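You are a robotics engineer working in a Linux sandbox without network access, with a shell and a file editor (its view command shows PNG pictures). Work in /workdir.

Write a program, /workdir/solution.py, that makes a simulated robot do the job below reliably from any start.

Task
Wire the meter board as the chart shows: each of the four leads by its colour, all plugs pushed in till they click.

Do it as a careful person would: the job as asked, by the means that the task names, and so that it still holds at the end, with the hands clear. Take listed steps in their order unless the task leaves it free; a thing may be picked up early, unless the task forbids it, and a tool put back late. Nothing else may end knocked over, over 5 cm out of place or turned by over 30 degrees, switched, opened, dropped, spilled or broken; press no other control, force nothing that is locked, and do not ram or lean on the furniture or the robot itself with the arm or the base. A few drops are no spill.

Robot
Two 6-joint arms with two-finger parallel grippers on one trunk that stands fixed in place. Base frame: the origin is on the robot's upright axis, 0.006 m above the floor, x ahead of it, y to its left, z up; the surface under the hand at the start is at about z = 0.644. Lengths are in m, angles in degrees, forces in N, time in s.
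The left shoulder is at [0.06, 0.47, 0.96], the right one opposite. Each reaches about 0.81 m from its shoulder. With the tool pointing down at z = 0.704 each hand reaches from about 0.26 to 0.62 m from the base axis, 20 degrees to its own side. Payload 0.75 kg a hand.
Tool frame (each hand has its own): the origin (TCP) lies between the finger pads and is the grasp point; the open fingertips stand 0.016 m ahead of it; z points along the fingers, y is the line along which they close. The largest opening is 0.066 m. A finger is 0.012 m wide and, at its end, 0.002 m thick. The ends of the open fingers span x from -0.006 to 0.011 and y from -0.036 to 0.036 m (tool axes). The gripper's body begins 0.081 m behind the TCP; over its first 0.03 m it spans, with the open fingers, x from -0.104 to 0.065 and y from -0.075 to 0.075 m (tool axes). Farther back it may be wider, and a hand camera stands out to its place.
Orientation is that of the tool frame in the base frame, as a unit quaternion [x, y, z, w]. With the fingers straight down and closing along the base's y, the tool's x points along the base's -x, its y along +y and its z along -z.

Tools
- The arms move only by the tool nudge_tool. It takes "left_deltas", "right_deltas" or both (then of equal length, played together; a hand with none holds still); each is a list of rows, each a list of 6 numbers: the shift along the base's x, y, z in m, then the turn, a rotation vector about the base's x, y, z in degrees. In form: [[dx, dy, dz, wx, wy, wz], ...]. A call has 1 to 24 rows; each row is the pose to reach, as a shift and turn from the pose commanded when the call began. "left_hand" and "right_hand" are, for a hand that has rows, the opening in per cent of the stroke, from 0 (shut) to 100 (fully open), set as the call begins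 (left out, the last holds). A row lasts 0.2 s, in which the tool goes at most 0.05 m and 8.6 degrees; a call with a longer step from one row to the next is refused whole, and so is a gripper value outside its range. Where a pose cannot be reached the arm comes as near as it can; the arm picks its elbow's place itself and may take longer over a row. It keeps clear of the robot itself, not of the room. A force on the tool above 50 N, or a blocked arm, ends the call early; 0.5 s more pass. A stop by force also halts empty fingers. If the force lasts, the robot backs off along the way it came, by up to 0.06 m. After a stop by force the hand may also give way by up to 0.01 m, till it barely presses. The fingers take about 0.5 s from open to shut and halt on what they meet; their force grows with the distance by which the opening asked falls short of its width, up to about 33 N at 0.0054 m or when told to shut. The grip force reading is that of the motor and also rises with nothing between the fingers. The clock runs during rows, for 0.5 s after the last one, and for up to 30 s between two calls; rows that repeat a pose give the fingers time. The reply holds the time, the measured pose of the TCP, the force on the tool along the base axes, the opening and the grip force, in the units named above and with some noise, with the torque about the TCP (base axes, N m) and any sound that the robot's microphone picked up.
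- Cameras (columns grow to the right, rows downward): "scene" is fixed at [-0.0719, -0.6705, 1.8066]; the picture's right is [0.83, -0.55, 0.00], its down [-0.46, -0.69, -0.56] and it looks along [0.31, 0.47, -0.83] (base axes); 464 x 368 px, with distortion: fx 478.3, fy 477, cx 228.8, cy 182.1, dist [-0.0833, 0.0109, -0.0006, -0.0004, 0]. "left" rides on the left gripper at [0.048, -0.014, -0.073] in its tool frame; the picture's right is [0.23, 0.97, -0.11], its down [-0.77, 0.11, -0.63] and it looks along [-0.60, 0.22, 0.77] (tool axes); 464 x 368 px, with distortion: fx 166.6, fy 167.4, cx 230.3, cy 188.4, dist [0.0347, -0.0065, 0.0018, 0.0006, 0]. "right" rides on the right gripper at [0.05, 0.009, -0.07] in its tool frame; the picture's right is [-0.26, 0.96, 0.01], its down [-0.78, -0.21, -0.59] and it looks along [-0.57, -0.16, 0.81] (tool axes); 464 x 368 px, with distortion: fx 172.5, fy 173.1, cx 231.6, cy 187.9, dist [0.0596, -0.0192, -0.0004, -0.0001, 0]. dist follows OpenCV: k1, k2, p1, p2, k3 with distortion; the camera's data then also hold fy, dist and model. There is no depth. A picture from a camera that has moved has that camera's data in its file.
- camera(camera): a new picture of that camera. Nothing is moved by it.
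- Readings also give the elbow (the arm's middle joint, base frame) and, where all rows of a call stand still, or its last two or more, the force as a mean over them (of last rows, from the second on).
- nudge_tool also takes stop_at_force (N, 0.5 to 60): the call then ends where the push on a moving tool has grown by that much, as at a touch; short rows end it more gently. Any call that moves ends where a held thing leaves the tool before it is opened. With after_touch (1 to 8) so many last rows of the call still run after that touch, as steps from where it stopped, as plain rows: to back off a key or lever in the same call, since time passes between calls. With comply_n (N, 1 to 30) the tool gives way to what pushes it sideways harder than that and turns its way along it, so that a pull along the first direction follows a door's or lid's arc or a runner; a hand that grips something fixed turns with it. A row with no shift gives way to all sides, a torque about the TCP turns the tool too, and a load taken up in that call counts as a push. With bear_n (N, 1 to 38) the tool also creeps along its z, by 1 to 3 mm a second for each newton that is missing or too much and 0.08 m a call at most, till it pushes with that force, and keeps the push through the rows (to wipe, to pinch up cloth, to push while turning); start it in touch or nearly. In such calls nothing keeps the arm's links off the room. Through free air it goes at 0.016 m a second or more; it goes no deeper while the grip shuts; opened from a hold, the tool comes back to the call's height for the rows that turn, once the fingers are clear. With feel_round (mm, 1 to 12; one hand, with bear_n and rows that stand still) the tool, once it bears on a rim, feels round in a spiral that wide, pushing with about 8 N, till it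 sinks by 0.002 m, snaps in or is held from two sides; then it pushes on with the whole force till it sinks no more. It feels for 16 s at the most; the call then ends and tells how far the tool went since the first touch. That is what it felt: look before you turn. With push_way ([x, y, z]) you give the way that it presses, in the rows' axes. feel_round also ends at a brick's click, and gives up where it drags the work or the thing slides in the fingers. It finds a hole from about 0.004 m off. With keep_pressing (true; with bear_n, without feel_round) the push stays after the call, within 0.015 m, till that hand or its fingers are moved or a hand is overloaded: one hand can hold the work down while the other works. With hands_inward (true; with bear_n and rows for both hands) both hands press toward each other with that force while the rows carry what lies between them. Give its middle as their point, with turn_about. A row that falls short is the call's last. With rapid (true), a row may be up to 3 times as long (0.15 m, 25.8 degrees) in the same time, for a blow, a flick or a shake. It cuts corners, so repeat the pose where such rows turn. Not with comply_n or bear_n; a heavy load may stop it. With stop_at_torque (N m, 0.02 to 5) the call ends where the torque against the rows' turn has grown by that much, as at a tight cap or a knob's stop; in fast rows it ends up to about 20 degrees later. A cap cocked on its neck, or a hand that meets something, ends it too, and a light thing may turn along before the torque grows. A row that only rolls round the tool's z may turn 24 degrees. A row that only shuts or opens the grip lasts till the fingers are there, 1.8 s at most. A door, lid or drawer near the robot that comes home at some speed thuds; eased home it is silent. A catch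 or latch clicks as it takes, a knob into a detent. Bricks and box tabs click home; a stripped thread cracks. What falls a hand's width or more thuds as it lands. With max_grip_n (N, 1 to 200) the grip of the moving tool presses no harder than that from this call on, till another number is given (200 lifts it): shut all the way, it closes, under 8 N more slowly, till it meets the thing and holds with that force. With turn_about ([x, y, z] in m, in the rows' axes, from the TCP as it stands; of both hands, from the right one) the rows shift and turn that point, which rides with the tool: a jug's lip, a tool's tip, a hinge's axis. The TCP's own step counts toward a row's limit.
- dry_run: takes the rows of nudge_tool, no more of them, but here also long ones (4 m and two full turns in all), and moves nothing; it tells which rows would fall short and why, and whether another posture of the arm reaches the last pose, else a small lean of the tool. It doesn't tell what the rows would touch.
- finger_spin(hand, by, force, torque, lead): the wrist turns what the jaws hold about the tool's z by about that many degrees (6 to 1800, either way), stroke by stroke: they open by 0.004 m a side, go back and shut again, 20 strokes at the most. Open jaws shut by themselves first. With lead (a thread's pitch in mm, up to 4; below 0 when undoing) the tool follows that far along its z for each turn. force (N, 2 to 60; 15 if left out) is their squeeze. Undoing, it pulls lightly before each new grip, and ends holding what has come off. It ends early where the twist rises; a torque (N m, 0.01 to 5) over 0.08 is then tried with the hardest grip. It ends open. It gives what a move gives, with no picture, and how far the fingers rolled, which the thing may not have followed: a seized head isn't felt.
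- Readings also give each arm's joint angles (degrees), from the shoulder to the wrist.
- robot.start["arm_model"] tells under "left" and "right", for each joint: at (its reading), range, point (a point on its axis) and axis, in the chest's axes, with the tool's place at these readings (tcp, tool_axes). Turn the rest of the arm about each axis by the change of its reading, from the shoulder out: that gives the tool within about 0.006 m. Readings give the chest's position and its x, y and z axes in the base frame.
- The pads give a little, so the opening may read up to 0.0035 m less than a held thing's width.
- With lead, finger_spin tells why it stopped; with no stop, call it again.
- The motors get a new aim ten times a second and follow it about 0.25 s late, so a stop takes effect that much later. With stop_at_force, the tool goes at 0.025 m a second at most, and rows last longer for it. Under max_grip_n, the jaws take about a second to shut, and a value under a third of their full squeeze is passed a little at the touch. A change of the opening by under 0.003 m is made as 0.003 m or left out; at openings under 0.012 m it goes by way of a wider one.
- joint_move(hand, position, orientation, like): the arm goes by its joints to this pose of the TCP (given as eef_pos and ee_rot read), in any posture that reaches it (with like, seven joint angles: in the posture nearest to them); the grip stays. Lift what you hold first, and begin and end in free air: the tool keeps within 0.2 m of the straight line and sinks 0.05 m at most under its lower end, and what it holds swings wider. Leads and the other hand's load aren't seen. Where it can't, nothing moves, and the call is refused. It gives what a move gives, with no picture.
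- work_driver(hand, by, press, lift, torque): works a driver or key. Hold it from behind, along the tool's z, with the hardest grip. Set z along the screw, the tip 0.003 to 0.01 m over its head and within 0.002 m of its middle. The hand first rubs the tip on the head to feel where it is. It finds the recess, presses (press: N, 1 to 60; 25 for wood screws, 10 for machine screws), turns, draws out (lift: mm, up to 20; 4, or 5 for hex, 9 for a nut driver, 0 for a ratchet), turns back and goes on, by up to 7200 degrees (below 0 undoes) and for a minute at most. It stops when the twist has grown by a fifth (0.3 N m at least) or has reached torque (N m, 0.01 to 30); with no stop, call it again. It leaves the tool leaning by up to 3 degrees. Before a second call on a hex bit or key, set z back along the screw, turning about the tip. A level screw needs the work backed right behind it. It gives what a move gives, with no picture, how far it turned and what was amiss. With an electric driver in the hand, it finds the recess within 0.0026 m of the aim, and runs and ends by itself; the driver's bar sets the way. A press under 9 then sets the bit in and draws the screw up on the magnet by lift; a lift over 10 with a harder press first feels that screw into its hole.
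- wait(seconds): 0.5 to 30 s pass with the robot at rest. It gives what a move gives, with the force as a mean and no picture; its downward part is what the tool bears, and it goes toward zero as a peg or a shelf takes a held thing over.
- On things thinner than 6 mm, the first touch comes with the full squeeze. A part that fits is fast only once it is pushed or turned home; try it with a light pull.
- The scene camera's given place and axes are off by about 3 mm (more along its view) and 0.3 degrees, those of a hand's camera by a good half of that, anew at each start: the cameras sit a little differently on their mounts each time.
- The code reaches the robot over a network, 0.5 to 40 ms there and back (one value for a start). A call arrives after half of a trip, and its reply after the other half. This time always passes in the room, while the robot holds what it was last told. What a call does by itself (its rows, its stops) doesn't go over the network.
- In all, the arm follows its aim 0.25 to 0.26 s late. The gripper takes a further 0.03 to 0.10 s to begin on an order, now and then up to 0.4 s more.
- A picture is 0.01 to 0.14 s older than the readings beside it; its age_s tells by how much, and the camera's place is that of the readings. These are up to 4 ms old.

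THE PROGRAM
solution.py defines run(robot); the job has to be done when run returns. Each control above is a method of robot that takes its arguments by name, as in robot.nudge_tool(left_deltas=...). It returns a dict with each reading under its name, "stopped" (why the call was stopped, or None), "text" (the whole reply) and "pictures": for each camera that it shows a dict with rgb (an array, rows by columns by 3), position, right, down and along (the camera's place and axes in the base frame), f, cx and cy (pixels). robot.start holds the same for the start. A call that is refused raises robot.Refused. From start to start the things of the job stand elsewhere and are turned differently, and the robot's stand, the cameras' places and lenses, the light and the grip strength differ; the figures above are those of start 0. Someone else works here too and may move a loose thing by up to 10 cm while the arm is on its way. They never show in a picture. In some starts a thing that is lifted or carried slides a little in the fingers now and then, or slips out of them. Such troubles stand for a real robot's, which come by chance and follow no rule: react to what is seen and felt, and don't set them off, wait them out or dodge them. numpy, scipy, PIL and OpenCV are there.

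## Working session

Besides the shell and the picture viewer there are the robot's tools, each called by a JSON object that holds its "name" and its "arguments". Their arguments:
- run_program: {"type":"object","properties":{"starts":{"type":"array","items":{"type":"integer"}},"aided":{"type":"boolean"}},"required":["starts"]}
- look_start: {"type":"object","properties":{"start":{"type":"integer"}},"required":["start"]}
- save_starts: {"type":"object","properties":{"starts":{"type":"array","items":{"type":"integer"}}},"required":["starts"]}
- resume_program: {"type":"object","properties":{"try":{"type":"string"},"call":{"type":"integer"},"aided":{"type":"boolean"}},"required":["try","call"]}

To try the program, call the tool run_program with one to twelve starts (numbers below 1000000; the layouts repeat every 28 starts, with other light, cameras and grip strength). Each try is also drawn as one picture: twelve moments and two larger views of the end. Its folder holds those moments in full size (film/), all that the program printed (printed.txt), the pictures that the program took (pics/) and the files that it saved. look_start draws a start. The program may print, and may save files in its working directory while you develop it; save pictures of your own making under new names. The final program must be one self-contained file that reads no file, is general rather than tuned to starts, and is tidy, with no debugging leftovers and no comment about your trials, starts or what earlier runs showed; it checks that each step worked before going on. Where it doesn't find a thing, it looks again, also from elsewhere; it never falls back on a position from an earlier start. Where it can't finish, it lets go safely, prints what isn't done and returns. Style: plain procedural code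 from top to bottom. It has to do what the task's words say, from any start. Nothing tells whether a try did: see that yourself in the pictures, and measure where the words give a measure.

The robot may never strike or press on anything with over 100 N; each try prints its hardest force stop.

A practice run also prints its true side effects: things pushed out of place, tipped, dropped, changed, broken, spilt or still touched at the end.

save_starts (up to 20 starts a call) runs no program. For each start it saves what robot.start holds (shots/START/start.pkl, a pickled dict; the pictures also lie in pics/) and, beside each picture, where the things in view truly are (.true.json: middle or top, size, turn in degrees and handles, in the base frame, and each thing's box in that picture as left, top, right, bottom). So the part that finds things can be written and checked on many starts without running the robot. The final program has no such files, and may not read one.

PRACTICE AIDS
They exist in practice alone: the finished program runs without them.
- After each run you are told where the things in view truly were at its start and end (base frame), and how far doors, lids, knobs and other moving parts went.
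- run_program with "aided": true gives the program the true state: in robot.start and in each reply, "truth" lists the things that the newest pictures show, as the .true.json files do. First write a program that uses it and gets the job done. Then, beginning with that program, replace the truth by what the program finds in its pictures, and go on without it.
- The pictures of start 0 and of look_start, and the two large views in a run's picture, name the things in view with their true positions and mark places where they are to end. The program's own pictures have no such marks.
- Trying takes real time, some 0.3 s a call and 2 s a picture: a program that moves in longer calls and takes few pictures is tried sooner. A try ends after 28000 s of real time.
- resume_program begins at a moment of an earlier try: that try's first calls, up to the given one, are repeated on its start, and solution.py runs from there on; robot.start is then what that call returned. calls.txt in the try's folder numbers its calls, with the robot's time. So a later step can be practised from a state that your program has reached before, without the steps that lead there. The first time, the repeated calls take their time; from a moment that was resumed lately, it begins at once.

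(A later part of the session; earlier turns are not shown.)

```bash
cd /workdir && wc -l src/*.py && cat src/a_head.py src/b_arm.py src/c_move.py
```

```text
   60 src/a_head.py
  110 src/b_arm.py
  135 src/c_move.py
  174 src/d_pics.py
  152 src/e_scene.py
  142 src/f_plugs.py
  151 src/h_survey.py
  140 src/i_plan.py
  235 src/j_hand.py
   43 src/z_main.py
 1342 total
"""Wire the meter board: plug each of the four leads into the two sockets that the chart gives it."""
import itertools

import cv2
import numpy as np
from scipy.optimize import least_squares
from scipy.spatial import ConvexHull
from scipy.spatial.transform import Rotation

MM = 0.001
UP = np.array([0.0, 0.0, 1.0])

# The board's sockets from left to right: distance from the first one (mm at scale 1) and kind.
SOCKETS = {
    "SMART METER M-BUS": (0, "network"), "SMART METER DATA": (60, "network"),
    "ENERGY HUB DATA": (155, "network"), "ENERGY HUB LAN": (205, "network"),
    "MODEM WAN": (295, "network"), "MODEM TV": (340, "network"),
    "MODEM LAN": (385, "network"), "MODEM POWER": (435, "power"),
    "POWER UNIT 9 V": (520, "power"), "POWER UNIT 12 V": (565, "power"),
    "POWER UNIT USB": (610, "usb"), "BOILER LINK USB": (710, "small usb"),
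}
CHART = {
    "yellow": ("SMART METER DATA", "ENERGY HUB DATA"),
    "blue": ("ENERGY HUB LAN", "MODEM LAN"),
    "red": ("MODEM POWER", "POWER UNIT 12 V"),
    "purple": ("POWER UNIT USB", "BOILER LINK USB"),
}

JOINTS = [0, 1, 3, 4, 5, 6]  # the readings that belong to the six moving joints
STIFFNESS = np.array([150.0, 330.0, 330.0, 60.0, 240.0, 60.0])  # N m per radian
FRICTION_LAG = np.radians([0.22, 1.15, 0.45, 0.25, 0.3, 0.28])  # how far a moving joint trails its aim
# Likely size of an arm's errors: joint offsets, sag, shift of its base, turn of its camera.
ERROR_SPREAD = np.array([0.02, 0.008, 0.008, 0.06, 0.03, 0.04] + [0.007] * 4 + [0.004] * 3 + [0.004] * 3)

STROKE = 0.066
# One finger in tool axes (mm, y counted from its pad): three sharp outline edges, and two blocks that cover it.
FINGER_EDGES = np.array([[[-22.61, 5.93, -44.13], [-2.35, 0.34, 13.07]],
                         [[-1.6, 0.0, 15.62], [6.68, 0.0, 15.68]],
                         [[8.59, 3.15, 14.54], [15.51, 17.27, -19.13]]])
FINGER_BLOCKS = (
    [[-2, 0, 16], [8.5, 0, 16], [-2, 3, 16], [8.5, 3, 16], [16, 18, -19], [-14, 18, -19],
     [16, 3, -42], [-23, 3, -44], [16, 18, -42]],
    [[16, 10, -17], [16, 42, -17], [0, 42, -17], [20, 42, -32], [20, 10, -32], [-23, 5, -44], [-40, 5, -75],
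     [16, 5, -44], [16, 5, -75], [16, 75, -75], [16, 55, -40], [-20, 55, -40]],
)

# Colours as shares of red, green and blue. Every pixel is taken as a mix of three neighbouring ones.
COLOURS = {"yellow": (0.45, 0.42, 0.13), "blue": (0.17, 0.29, 0.54), "red": (0.58, 0.22, 0.20),
           "purple": (0.33, 0.22, 0.45), "green": (0.27, 0.47, 0.26), "grey": (0.333, 0.333, 0.333)}
MIXES = (("table", "yellow", "red"), ("table", "red", "purple"), ("table", "purple", "grey"),
         ("grey", "purple", "blue"), ("grey", "blue", "green"), ("table", "grey", "green"),
         ("table", "green", "yellow"))
HOLES = {"network": (13.2, 9.0), "power": (6.7, 6.7), "usb": (13.2, 5.7), "small usb": (10.2, 4.1)}  # mm
# Plugs (mm at scale 1): the body's length, width and height, its edge radius and the length of the metal tip.
PLUGS = {"network": (26.0, 15.7, 13.8, 1.5, 12.8), "power": (26.0, 12.7, 12.8, 3.0, 9.4),
         "usb": (26.0, 16.8, 10.8, 1.5, 9.0), "small usb": (25.7, 13.7, 10.6, 1.5, 6.5)}
GRIPPER_BODY = np.array([[x, y, -81] for x in (-104, -20, 65) for y in (0, 75)]) * MM
PAD_GIVE = 0.8 * MM  # the opening reads this much less than a held plug's width
PLUG_PITCHES = np.array([12, 17, 22, 27, 32, 37, 41, 45, 48])  # leans of the tool with which a plug can go in
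SHIFT_PITCHES = np.array([-20, -10, 0, 10, 20, 30, 40, 47])


# ---------------------------------------------------------------- geometry and kinematics

def unit(v):
    return v / np.linalg.norm(v, axis=-1, keepdims=True)


def turn(vector):
    return Rotation.from_rotvec(vector).as_matrix()


def turn_between(first, second):
    return Rotation.from_matrix(second @ first.swapaxes(-1, -2)).as_rotvec()


def level_axes(yaw):
    """Axes with x along the heading (degrees), y to its left and z up."""
    return turn(UP * np.radians(yaw))


def tool_axes(yaw, pitch, roll=0.0):
    """Tool axes with the fingers pointing down and leaning toward the heading by pitch."""
    return Rotation.from_euler("ZXY", [yaw, roll, 180.0 - pitch], degrees=True).as_matrix()


def make_arm(robot, name):
    model = robot.start["arm_model"][name]
    chest, chest_axes = np.array(robot.start["chest position"]), np.array(robot.start["chest axes"])
    axes = unit(np.array(model["axis"])[JOINTS] @ chest_axes)
    arm = {
        "robot": robot, "name": name, "side": 1 if name == "left" else -1,
        "at": np.radians(model["at"])[JOINTS], "range": np.radians(model["range"])[JOINTS],
        "points": np.array(model["point"])[JOINTS] @ chest_axes + chest, "axes": axes,
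        "skews": np.cross(np.eye(3), axes[:, None]), "tcp": model["tcp"] @ chest_axes + chest,
        "tool": Rotation.from_matrix((model["tool_axes"] @ chest_axes).T).as_matrix(),
        "error": np.zeros(len(ERROR_SPREAD)), "opening": 100.0, "synced": False,
        "lag": np.stack([np.radians([0.0, 0.6, 0.5, 0.0, 0.0, 0.0]), FRICTION_LAG], axis=1),
        "lag_doubt": np.tile(np.diag(np.radians([0.5, 0.25]) ** 2), (6, 1, 1)),
    }
    picture = robot.start["pictures"][name]
    arm["mount"] = (picture["position"] - arm["tcp"]) @ arm["tool"]
    arm["mount_axes"] = arm["tool"].T @ picture_axes(picture)
    arm["mount_shift"] = np.zeros(3)
    take_readings(arm, robot.start)
    arm["aim"] = arm["q"]
    return arm


def chain(arm, q):
    """Tool position, tool axes and Jacobian by the arm's model, for one or many sets of joint angles."""
    angles = (q - arm["at"])[..., None, None]
    turns = np.eye(3) + np.sin(angles) * arm["skews"] + (1 - np.cos(angles)) * (arm["skews"] @ arm["skews"])
    frame, shift, points, axes = np.zeros(q.shape[:-1] + (3, 3)) + np.eye(3), 0.0, [], []
    for i in range(6):
        points.append(frame @ arm["points"][i] + shift)
        axes.append(frame @ arm["axes"][i])
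        frame = frame @ turns[..., i, :, :]
        shift = points[i] - frame @ arm["points"][i]
    tcp, points, axes = frame @ arm["tcp"] + shift, np.stack(points, -1), np.stack(axes, -1)
    return tcp, frame @ arm["tool"], np.concatenate([np.cross(axes, tcp[..., None] - points, axis=-2), axes], -2)


def true_chain(arm, q):
    """Like chain, but with the errors that the calibration found."""
    error = arm["error"]
    tcp, axes, jacobian = chain(arm, q + error[:6] + np.r_[0, error[6:10], 0] * chain(arm, q)[2][..., 2, :])
    return tcp + error[10:13], axes, jacobian


def tool_pose(arm):
    return true_chain(arm, arm["q"])[:2]


def solve(arm, position, axes, q, model=true_chain, rounds=25):
    """Joint angles near q that give one pose or each of many, and by how much they miss it."""
    for _ in range(rounds):
        tcp, tool, jacobian = model(arm, q)
        miss = np.concatenate([position - tcp, turn_between(tool, axes)], axis=-1)
        if np.abs(miss).max() < 1e-5:
            break
        back = jacobian.swapaxes(-1, -2)
        step = np.linalg.solve(back @ jacobian + 1e-5 * np.eye(6), back @ miss[..., None])[..., 0]
        q = np.clip(q + step / np.maximum(1.0, np.abs(step).max(-1, keepdims=True) / 0.3), *arm["range"].T)
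    return q, np.abs(miss).max(-1)


def trace(arm, q, poses, stride=0.03):
    """Joint angles along straight lines from q through the poses, or None where the way is out of reach."""
    path, (position, axes) = [], true_chain(arm, q)[:2]
    for goal, goal_axes in poses:
        shift, twist = goal - position, turn_between(axes, goal_axes)
        count = int(max(np.linalg.norm(shift), np.linalg.norm(twist) * 0.25) / stride) + 1
        for share in np.arange(1, count + 1) / count:
            q, miss = solve(arm, position + share * shift, turn(share * twist) @ axes, q)
            if miss > 0.002:
                return None
            path.append(q)
        position, axes = np.asarray(goal), goal_axes


def take_readings(arm, reply):
    name = arm["name"]
    q = np.radians(reply[name + "_joint angles"])[JOINTS]
    arm["q"] = solve(arm, reply[name + "_eef_pos"], chain(arm, q)[1], q, chain, 1)[0]
    arm["force"] = np.array(reply[name + "_ft_force"])
    arm["width"] = reply[name + "_gripper_width"]
    arm["clicked"] = any(line.startswith("heard") and ("snap" in line or "click" in line)
                         for line in reply["text"].splitlines())


# ---------------------------------------------------------------- moving

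def rows_for(arm, aims):
    """The rows that take the commanded pose through these joint aims."""
    origin, origin_axes, _ = chain(arm, arm["aim"])
    positions, axes, _ = chain(arm, np.array(aims))
    return np.c_[positions - origin, np.degrees(turn_between(origin_axes, axes))].tolist()


def send(arm, aims, opening=None):
    """Command the joint aims in turn, in steps that the robot accepts; tell whether all were carried out."""
    steps = []
    for before, after in zip([arm["aim"], *aims], aims):
        positions, axes, _ = chain(arm, np.array([before, after]))
        size = max(np.linalg.norm(positions[1] - positions[0]) / 0.042, np.linalg.norm(turn_between(*axes)) / 0.125)
        steps.extend(np.linspace(before, after, int(size) + 2)[1:])
    arm["opening"] = arm["opening"] if opening is None else float(np.clip(opening, 0, 100))
    for first in range(0, len(steps), 24):
        part = steps[first:first + 24]
        reply = arm["robot"].nudge_tool(**{arm["name"] + "_deltas": rows_for(arm, part),
                                           arm["name"] + "_hand": arm["opening"]})
        take_readings(arm, reply)
        arm["aim"] = part[-1]
        if reply["stopped"] or "short" in reply["text"] or "commanded pose" in reply["text"]:
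            arm["aim"], arm["synced"] = arm["q"], False
            return False
    return True


def swing(arm, q):
    """Go to q by the joints, which also makes the commanded pose known again; only in free air."""
    aim = q - arm["lag"][:, 0]
    position, axes, _ = chain(arm, aim)
    try:
        reply = arm["robot"].joint_move(hand=arm["name"], position=position.tolist(),
                                        orientation=Rotation.from_matrix(axes).as_quat().tolist(),
                                        like=np.insert(np.degrees(aim), 2, 0.0).tolist())
    except arm["robot"].Refused:
        return False
    take_readings(arm, reply)
    arm["synced"] = not reply["stopped"]
    arm["aim"] = aim if arm["synced"] else arm["q"]
    return arm["synced"]


def learn_lag(arm, ways, distance):
    """Update each joint's sag and friction lag from where it came to rest after moving its way (0: not moved)."""
    for joint, way in enumerate(ways):
        doubt = arm["lag_doubt"][joint]
        doubt += np.diag([1.0, 0.2]) * (FRICTION_LAG[joint] * (0.03 + 1.5 * distance)) ** 2
        if way:
            mix = np.array([1.0, -way])
            gain = doubt @ mix / (mix @ doubt @ mix + np.radians(0.08 if joint < 3 else 0.16) ** 2)
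            surprise = arm["q"][joint] - arm["aim"][joint] - arm["lag"][joint] @ mix
            arm["lag"][joint] += gain * np.clip(surprise, -FRICTION_LAG[joint], FRICTION_LAG[joint])
            doubt -= np.outer(gain, mix @ doubt)


def move(arm, poses, opening=None, stride=0.03, free=True):
    """Move the tool along straight lines through the poses, aiming each joint ahead by its lag."""
    start, path = tool_pose(arm)[0], trace(arm, arm["q"], poses, stride)
    if path is None:
        return False
    sag, lag = arm["lag"].T
    offset = np.clip(arm["q"] - arm["aim"], sag - np.abs(lag), sag + np.abs(lag))
    aims, ways, turning_points, before = [], np.zeros(6), arm["q"], arm["q"]
    for q in path:
        moving = np.abs(q - before) > 0.001
        turning_points = np.where(moving & (np.sign(q - before) != ways), before, turning_points)
        ways, before = np.where(moving, np.sign(q - before), ways), np.where(moving, q, before)
        offset = np.where(moving, sag - ways * lag, offset)
        aims.append(q - offset)
    done = send(arm, aims, opening)
    if done and free and arm["synced"]:
        moved = (arm["q"] - turning_points) * ways > np.radians(0.4)
        learn_lag(arm, ways * moved, np.linalg.norm(poses[-1][0] - start))
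    return done


def awkwardness(arm, q):
    """0 for an easy posture, 1 or more for a stretched arm, a straight or wrung wrist or a joint near its stop."""
    tcp, axes, _ = chain(arm, q)
    wrist = tcp + axes @ ((arm["points"][4] - arm["tcp"]) @ arm["tool"])
    stretch = np.linalg.norm(wrist - arm["points"][1], axis=-1)
    room = np.minimum(q - arm["range"][:, 0], arm["range"][:, 1] - q).min(-1)
    strains = [(stretch - 0.55) / 0.045, (0.55 - q[..., 4]) / 0.4, (np.abs(q[..., 3]) - 1.0) / 0.7, (0.2 - room) / 0.15]
    return np.maximum(strains, 0).max(0) ** 2


def postures(arm, poses):
    """The arm's usual joint angles for each pose, and how awkward they are."""
    positions, axes = map(np.array, zip(*poses))
    q = np.tile(arm["at"], (len(poses), 1))
    upright = Rotation.from_rotvec(np.arctan2(-axes[:, 0, 1], axes[:, 1, 1])[:, None] * UP).as_matrix()
    q = solve(arm, (positions + arm["tcp"]) / 2, upright @ tool_axes(0, 0), q, rounds=8)[0]
    q, miss = solve(arm, positions, axes, q)
    return q, awkwardness(arm, q) + 1000 * miss


def reachable(arm, poses):
    """Whether the arm can follow straight lines through the poses, by its model and by the robot's own check."""
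    corners = [arm["q"]]
    limit = max(1.0, awkwardness(arm, arm["q"]) + 0.1)
    for pose in poses:
        path = trace(arm, corners[-1], [pose], 0.05)
        if path is None or awkwardness(arm, path).max() > limit:
            return False
        corners.append(path[-1])
    try:
        return "short" not in arm["robot"].dry_run(**{arm["name"] + "_deltas": rows_for(arm, corners[1:])})["text"]
    except arm["robot"].Refused:
        return False


def route(start, goal, height):
    """Poses that lead from one pose up to a height, across, and down to the other."""
    raised = [(np.r_[position[:2], max(position[2], height)], axes) for position, axes in (start, goal)]
    return [*raised, goal]


def travel(arm, goal, height, opening=None):
    """Go to a pose in free air, crossing at the given height or above; tell whether the hand got there."""
    if not arm["synced"]:
        move(arm, route(tool_pose(arm), goal, height)[:1])
        swing(arm, arm["q"])
    poses = route(tool_pose(arm), goal, height)
    if reachable(arm, poses):
        return move(arm, poses, opening, 0.036)
    q, strain = postures(arm, poses[1:])
    if strain.max() > 1 or awkwardness(arm, arm["q"]) < 0.3:
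        return False
    move(arm, poses[:1])
    return swing(arm, q[0]) and reachable(arm, [goal]) and move(arm, [goal], opening)
```

```bash
cd /workdir && cat src/d_pics.py src/e_scene.py
```

```text
# ---------------------------------------------------------------- pictures

def picture_axes(picture):
    return Rotation.from_matrix(np.transpose([picture["right"], picture["down"], picture["along"]])).as_matrix()


def to_pixels(lens, rays):
    """Pixel places of directions in camera axes; far outside the picture for those the lens cannot see."""
    depth = np.maximum(rays[..., 2], 1e-6)
    x, y = rays[..., 0] / depth, rays[..., 1] / depth
    k1, k2, p1, p2, k3 = lens["dist"]
    r = np.minimum(x * x + y * y, 10.0)
    gain = 1 + r * (k1 + r * (k2 + r * k3))
    u = lens["f"] * (x * gain + 2 * p1 * x * y + p2 * (r + 2 * x * x)) + lens["cx"]
    v = lens["fy"] * (y * gain + 2 * p2 * x * y + p1 * (r + 2 * y * y)) + lens["cy"]
    return np.where(r[..., None] < 3.0, np.stack([u, v], -1), -1000.0)


def to_rays(lens, pixels):
    """Unit directions in camera axes of pixel places."""
    matrix = np.array([[lens["f"], 0, lens["cx"]], [0, lens["fy"], lens["cy"]], [0, 0, 1]])
    flat = cv2.undistortPoints(np.float64(pixels).reshape(-1, 1, 2), matrix, np.float64(lens["dist"]))
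    return unit(np.c_[flat[:, 0], np.ones(len(flat))]).reshape(pixels.shape[:-1] + (3,))


def project(view, points):
    return to_pixels(view["lens"], (points - view["eye"]) @ view["axes"])


def sample(image, pixels):
    pixels = np.float32(pixels)
    return cv2.remap(image, pixels[..., 0], pixels[..., 1], cv2.INTER_LINEAR)


def blur(image, sigma):
    return cv2.GaussianBlur(image, (0, 0), sigma)


def camera_pose(arm, q):
    tcp, axes, _ = true_chain(arm, q)
    return tcp + axes @ (arm["mount"] + arm["mount_shift"]), axes @ turn(arm["error"][13:]) @ arm["mount_axes"]


def clear_of_fingers(arm, lens):
    """1 for each pixel that looks past the fingers at their present opening, else 0."""
    if "rays" not in arm:
        arm["rays"] = to_rays(lens, np.indices(lens["rgb"].shape[:2]).transpose(1, 2, 0)[..., ::-1])
    rays = arm["rays"] @ arm["mount_axes"].T
    clear = (rays[..., 2] > 0.05) & (arm["rays"][..., 2] > 0.52)
    for block, side in itertools.product(FINGER_BLOCKS, (1, -1)):
        corners = (np.array(block) * MM + [0, arm["width"] / 2, 0]) * [1, side, 1]
        faces = ConvexHull(np.vstack([corners - arm["mount"] - arm["mount_shift"], np.zeros(3)])).equations
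        clear &= (rays @ faces[np.abs(faces[:, 3]) < 1e-9, :3].T).max(-1) > 0.01
    return np.float32(clear)


def make_view(arm, picture):
    axes = picture_axes(picture) @ arm["mount_axes"].T
    q = solve(arm, picture["position"] - axes @ arm["mount"], axes, arm["q"], chain, 2)[0]
    view = {"arm": arm, "q": q, "lens": picture, "rgb": np.float32(picture["rgb"]) / 255,
            "clear": clear_of_fingers(arm, picture)}
    view["grey"] = view["rgb"].mean(2)
    view["eye"], view["axes"] = camera_pose(arm, q)
    return view


def look(arm):
    return make_view(arm, arm["robot"].camera(camera=arm["name"])["pictures"][arm["name"]])


# ---------------------------------------------------------------- calibration

def find_mount(arm, views):
    """Find how far the camera sits from its stated place, by the outline of the open fingers."""
    lens = views[0]["lens"]
    grey = np.mean([view["grey"] for view in views], axis=0)
    points, ahead = [], []
    for side, (edge, count) in itertools.product((1, -1), zip(FINGER_EDGES, (14, 5, 10))):
        first, last = (edge * MM + [0, STROKE / 2, 0]) * [1, side, 1]
        points.extend(first + np.linspace(0.1, 0.9, count)[:, None] * (last - first))
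        ahead.extend([(last - first) * side * 0.01] * count)
    points = np.array(points) - arm["mount"]

    def outline(shift):
        pixels = to_pixels(lens, (points - shift) @ arm["mount_axes"])
        along = to_pixels(lens, (points + ahead - shift) @ arm["mount_axes"]) - pixels
        return pixels, unit(along[..., ::-1] * [1, -1] + 1e-12)

    shifts = np.array(list(itertools.product(np.arange(-6, 6.1, 0.75) * MM, repeat=3)))
    pixels, outward = outline(shifts[:, None])
    soft = blur(np.log(grey + 0.04), 1.2)
    contrast = sample(soft, pixels + 2 * outward) - sample(soft, pixels - 2 * outward)
    shift = shifts[np.clip(contrast, -0.7, 0.7).sum(1).argmax()]
    pixels, outward = outline(shift)
    steps = np.arange(-5, 5.1, 0.25)
    slope = np.gradient(sample(blur(grey, 0.7), pixels[:, None] + steps[:, None] * outward[:, None]), axis=1)
    near_peak = np.abs(steps - steps[slope.argmax(1), None]) < 2
    weight = np.maximum(slope - 0.5 * slope.max(1, keepdims=True), 0) * near_peak + 1e-9
    edges = pixels + outward * (weight @ steps / weight.sum(1))[:, None]
    fit = least_squares(lambda x: np.r_[((outline(x * MM)[0] - edges) * outward).sum(1) / 0.4, x / 3],
                        shift / MM, loss="soft_l1")
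    arm["mount_shift"] = fit.x * MM
    for view in views:
        view["clear"] = clear_of_fingers(arm, lens)


def find_features(view):
    """Distinctive spots of a view, found after turning it to a common direction of looking."""
    size, focal = np.array([800, 600]), 270.0
    common = Rotation.from_euler("ZX", [-90, -125], degrees=True).as_matrix().T @ view["axes"]

    def rays_of(pixels):
        return unit(np.insert((pixels - size / 2) / focal, 2, 1.0, axis=-1)) @ common

    pixels = to_pixels(view["lens"], rays_of(np.indices(size).T))
    grey = np.uint8(255 * sample(view["grey"], pixels))
    mask = np.uint8(sample(cv2.erode(view["clear"], np.ones((9, 9)), borderValue=0), pixels) > 0.9)
    sift = cv2.SIFT_create(nfeatures=900, contrastThreshold=0.025)
    spots = {spot.pt: cv2.KeyPoint(*spot.pt, spot.size, 0, spot.response, spot.octave)
             for spot in sift.detect(grey, mask)}
    if len(spots) < 8:
        return np.zeros((0, 3)), np.zeros((0, 128))
    spots, marks = sift.compute(grey, list(spots.values()))
    return rays_of(np.array([spot.pt for spot in spots]) - 0.25), np.sqrt(marks / marks.sum(1, keepdims=True))


def add_views(world, views):
    """Keep the views, and pair their spots with those of the views kept before."""
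    for view in views:
        view["spots"], view["marks"] = find_features(view)
        for index, other in enumerate(world["views"]):
            if min(len(view["spots"]), len(other["spots"])) < 8 \
                    or not 0.025 < np.linalg.norm(view["eye"] - other["eye"]) < 0.4:
                continue
            distance = 1 - view["marks"] @ other["marks"].T
            best, two_best = distance.argmin(1), np.partition(distance, 1, axis=1)
            good = (two_best[:, 0] < 0.55 * two_best[:, 1]) & (distance.argmin(0)[best] == np.arange(len(best)))
            if good.sum() >= 8:
                keep = np.flatnonzero(good)[::good.sum() // 40 + 1]
                world["pairs"].append((np.full(len(keep), len(world["views"])), np.full(len(keep), index),
                                       view["spots"][keep], other["spots"][best[keep]]))
        world["views"].append(view)


def calibrate(world):
    """Fit both arms' errors so that the sight lines of paired spots meet; tell the share of them that do."""
    views, arms = world["views"], world["arms"]
    if not world["pairs"]:
        return 0.0
    first, second, first_rays, second_rays = map(np.concatenate, zip(*world["pairs"]))
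    angles = np.array([view["q"] for view in views])
    eyes, axes = np.zeros((len(views), 3)), np.zeros((len(views), 3, 3))

    def gaps(x):
        for arm, error in zip(arms, x.reshape(2, -1)):
            arm["error"] = error * ERROR_SPREAD
            own = [view["arm"] is arm for view in views]
            eyes[own], axes[own] = camera_pose(arm, angles[own])
        a, b = np.einsum("nij,nj->ni", axes[first], first_rays), np.einsum("nij,nj->ni", axes[second], second_rays)
        across_a, across_b = np.cross(eyes[second] - eyes[first], a), np.cross(eyes[second] - eyes[first], b)
        return (across_a * b).sum(1) / np.sqrt((across_a ** 2 + across_b ** 2).sum(1) + 1e-5)

    x = np.concatenate([arm["error"] / ERROR_SPREAD for arm in arms])
    for tolerance in np.r_[np.geomspace(0.08, 0.003, 14), [0.003] * 4]:
        gap = gaps(x)
        slope = np.array([gaps(x + step) - gap for step in 1e-4 * np.eye(len(x))]) / 1e-4
        weight = 0.15 / tolerance ** 2 / (1 + (gap / tolerance) ** 2 / 2) ** 2
        x = x - np.linalg.solve((slope * weight) @ slope.T + np.eye(len(x)), (slope * weight) @ gap + x)
    gap = gaps(x)
    for view, eye, view_axes in zip(views, eyes, axes):
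        view["eye"], view["axes"] = eye, view_axes
    return np.mean(np.abs(gap) < 0.005)


# ---------------------------------------------------------------- the table and the board

def plane(xs, ys, z):
    """A level grid of points; its first index runs along x, its second along y."""
    return np.stack(np.broadcast_arrays(xs[:, None], ys, z), axis=-1)


def find_colours(arm, views, table):
    """Learn how this camera shows grey (its own fingers) and the table."""
    patch = plane(np.linspace(0.33, 0.45, 30), np.linspace(-0.3, 0.3, 100), table)
    fingers, wood = [], []
    for view in views:
        soft, pixels = blur(view["rgb"], 2), project(view, patch)
        fingers.append(soft[view["clear"] == 0][::7])
        wood.append(sample(soft, pixels)[sample(view["clear"], pixels) > 0.9])
    fingers = np.concatenate(fingers)
    low, high = np.percentile(fingers.sum(1), [25, 60])
    grey = fingers[(fingers.sum(1) >= low) & (fingers.sum(1) <= high)].mean(0)
    arm["balance"] = grey.mean() / grey
    wood = np.median(np.concatenate(wood), axis=0) * arm["balance"]
    arm["colours"] = dict(COLOURS, table=wood / wood.sum())


def colour_masks(view):
    """For each lead's colour, how much of each pixel it covers (0 to 1)."""
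    if "masks" not in view:
        rgb = blur(view["rgb"], 0.6) * view["arm"]["balance"]
        parts = np.array([cv2.transform(rgb, np.linalg.inv([view["arm"]["colours"][name] for name in mix]).T)
                          for mix in MIXES])
        chosen = np.minimum(np.minimum(parts[..., 0], parts[..., 1]), parts[..., 2]).argmax(0)
        floor = 0.1 + 0.6 * blur(rgb.sum(2), 1.0)
        view["masks"] = {}
        for colour in CHART:
            amount = sum(parts[i, ..., mix.index(colour)] * (chosen == i)
                         for i, mix in enumerate(MIXES) if colour in mix)
            share = amount / np.maximum(cv2.dilate(amount, np.ones((5, 5))), floor)
            view["masks"][colour] = np.float32(np.clip(2 * share - 0.5, 0, 1))
    return view["masks"]


def find_table(views, guess, doubt=0.14):
    """The height at which the views agree best on where the leads lie, and how well they agree."""
    def agreement(z):
        points = plane(np.arange(0.25, 0.52, 0.002), np.arange(-0.4, 0.4, 0.002), z)
        total, squares, count = 0.0, 0.0, 0.0
        for view in views:
            pixels = project(view, points)
            seen = sample(view["clear"], pixels)
            marks = np.dstack([sample(colour_masks(view)[colour], pixels) for colour in CHART])
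            marks = np.maximum(blur(marks, 1.0) - 1.3 * blur(marks, 5.0), 0) * seen[..., None]
            total, squares, count = total + marks, squares + marks ** 2, count + seen[..., None]
        return (total ** 2 - squares).sum() / ((squares * np.maximum(count - 1, 0)).sum() + 1000)

    for span, step in ((doubt, 0.01), (0.008, 0.001)):
        score, guess = max((agreement(z), z) for z in guess + np.arange(-span, span + step / 2, step))
    return guess - 0.0035, score


def top_view(views, points):
    """The leads' masks on a grid of points, merged from the views, and where any view sees the grid."""
    total, weights = 0.0, 0.0
    for view in views:
        pixels = project(view, points)
        weight = (sample(view["clear"], pixels) > 0.9) / np.linalg.norm(points - view["eye"], axis=-1) ** 8
        total = total + weight * np.array([sample(colour_masks(view)[colour], pixels) for colour in CHART])
        weights = weights + weight
    return dict(zip(CHART, np.float32(total / (weights + 1e-9)))), weights > 0


def hole_votes(views, points):
    """How much each grid point looks like a small dark hole in an upright face."""
    around = np.array([[0, 0, 9], [0, 0, -9], [0, 11, 0], [0, -11, 0], [0, 9, -16], [0, -9, -16]]) * MM
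    total, weights = 0.0, 20.0
    for view in views:
        light = np.log(blur(view["grey"], 0.7) + 0.05)
        pixels = [project(view, points + offset) for offset in (np.zeros(3), *around)]
        darkness = np.min([sample(light, p) for p in pixels[1:]], axis=0) - sample(light, pixels[0])
        sight = points - view["eye"]
        weight = np.maximum(sight[..., 0], 0) / np.linalg.norm(sight, axis=-1) ** 3
        weight = np.minimum(weight, 25) * np.min([sample(view["clear"], p) > 0.99 for p in pixels], axis=0)
        total, weights = total + weight * np.clip(darkness, 0, 0.6), weights + weight
    return blur(np.sqrt(cv2.dilate(np.float32(total / weights), np.ones((3, 1)))), 0.8)


def find_board(views, table):
    """Find the row of sockets: the first one's place, the board's heading and its scale."""
    places = np.array([place for name, (place, _) in SOCKETS.items() if "UNIT" not in name]) * MM
    xs, ys = np.arange(0.38, 0.7, 0.002), np.arange(-0.7, 0.62, 0.002)
    firsts = np.flatnonzero(ys > 0.14)
    best = {"score": -1.0}
    for height in np.arange(29, 50, 5) * MM:
        points = plane(xs, ys, table + height)
        votes = hole_votes(views, points)
        for yaw, scale in itertools.product(np.arange(-8, 8.1, 0.4), np.arange(0.88, 1.13, 0.004)):
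            steps = np.rint(np.outer(places * scale, -level_axes(yaw)[:2, 1]) / 0.002).astype(int)
            score = sum(np.roll(votes[:, firsts[0] + dy:firsts[-1] + dy], -dx, axis=0) for dx, dy in steps) / len(steps)
            if score.max() > best["score"]:
                i, j = np.unravel_index(score.argmax(), score.shape)
                best = {"score": score.max(), "first": points[i, firsts[j]], "yaw": yaw, "scale": scale}
    return best


def socket_guess(world, name):
    board = world["board"]
    return board["first"] - level_axes(board["yaw"])[:, 1] * SOCKETS[name][0] * MM * board["scale"]


def socket_template(name, scale, grain):
    """How a socket looks from the front: a dark hole in a thin bright rim on its device's face."""
    half = np.array(HOLES[SOCKETS[name][1]]) * scale / 2
    across, up = np.meshgrid(*[np.abs(np.arange(-n, n + 1) * grain) for n in np.int32((half + 3) / grain)])
    outside = np.hypot(across, up) - half[0] if half[0] == half[1] else np.maximum(across - half[0], up - half[1])
    face = 0.25 if "UNIT" in name else 0.7 if "HUB" in name else 1.0
    return blur(np.float32(np.interp(outside, [-0.1, 0.1, 0.7, 0.9], [0, 1, 1, face])), 0.6 / grain)


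def find_socket(world, views, name):
    """The middle of a socket's mouth by its match in the views, or None if too few of them show it."""
    guess, axes, grain, half = socket_guess(world, name), level_axes(world["board"]["yaw"]), 0.25, 180
    template = socket_template(name, world["board"]["scale"], grain)
    steps = np.arange(-half, half + 1) * grain * MM
    face = guess + steps[:, None, None] * UP + steps[:, None] * axes[:, 1]
    middle = half - np.array(template.shape[::-1]) // 2
    eyes, matches, clears = [], [], []
    for view in views:
        eye = (view["eye"] - guess) @ axes / MM
        if np.linalg.norm(eye) < min(260, -eye[0] / 0.6):
            pixels = project(view, face)
            eyes.append(eye)
            matches.append(cv2.matchTemplate(sample(view["grey"], pixels), template, cv2.TM_CCOEFF_NORMED))
            clears.append(cv2.matchTemplate(sample(view["clear"], pixels), np.ones_like(template), cv2.TM_CCORR))
    if not eyes:
        return None

    def read(maps, spots):
        on_face = [eye[1:] + (spots[..., 1:] - eye[1:]) * eye[0] / (eye[0] - spots[..., :1]) for eye in eyes]
        return np.array([sample(image, places / grain + middle) for image, places in zip(maps, on_face)])

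    weights, best = unit(np.linalg.norm(eyes, axis=1) ** -3), np.zeros(3)
    block = np.stack(np.meshgrid(*[np.linspace(-1, 1, 41)] * 3), -1).reshape(41, -1, 3)
    for spans in ([20, 8, 11], [3, 1.5, 2]):
        spots = best + block * spans
        seen = read(clears, spots if spans[0] > 5 else best[None, None]) > 0.98 * template.size
        score = np.tensordot(weights, seen * np.maximum(read(matches, spots) - 0.35, -0.1), 1)
        best = spots.reshape(-1, 3)[score.argmax()]
    good = seen.ravel() & (read(matches, best[None, None]).ravel() > 0.5)
    P('socket', name, best, good.sum(), seen.sum(), (read(matches, best[None, None]).ravel() * seen.ravel())[np.argsort(-weights)][:6])  #D
    if good.sum() < 2 or np.linalg.norm(np.ptp(unit(np.array(eyes)[good]), axis=0)) < 0.25:
        return None
    return guess + axes @ best * MM
```

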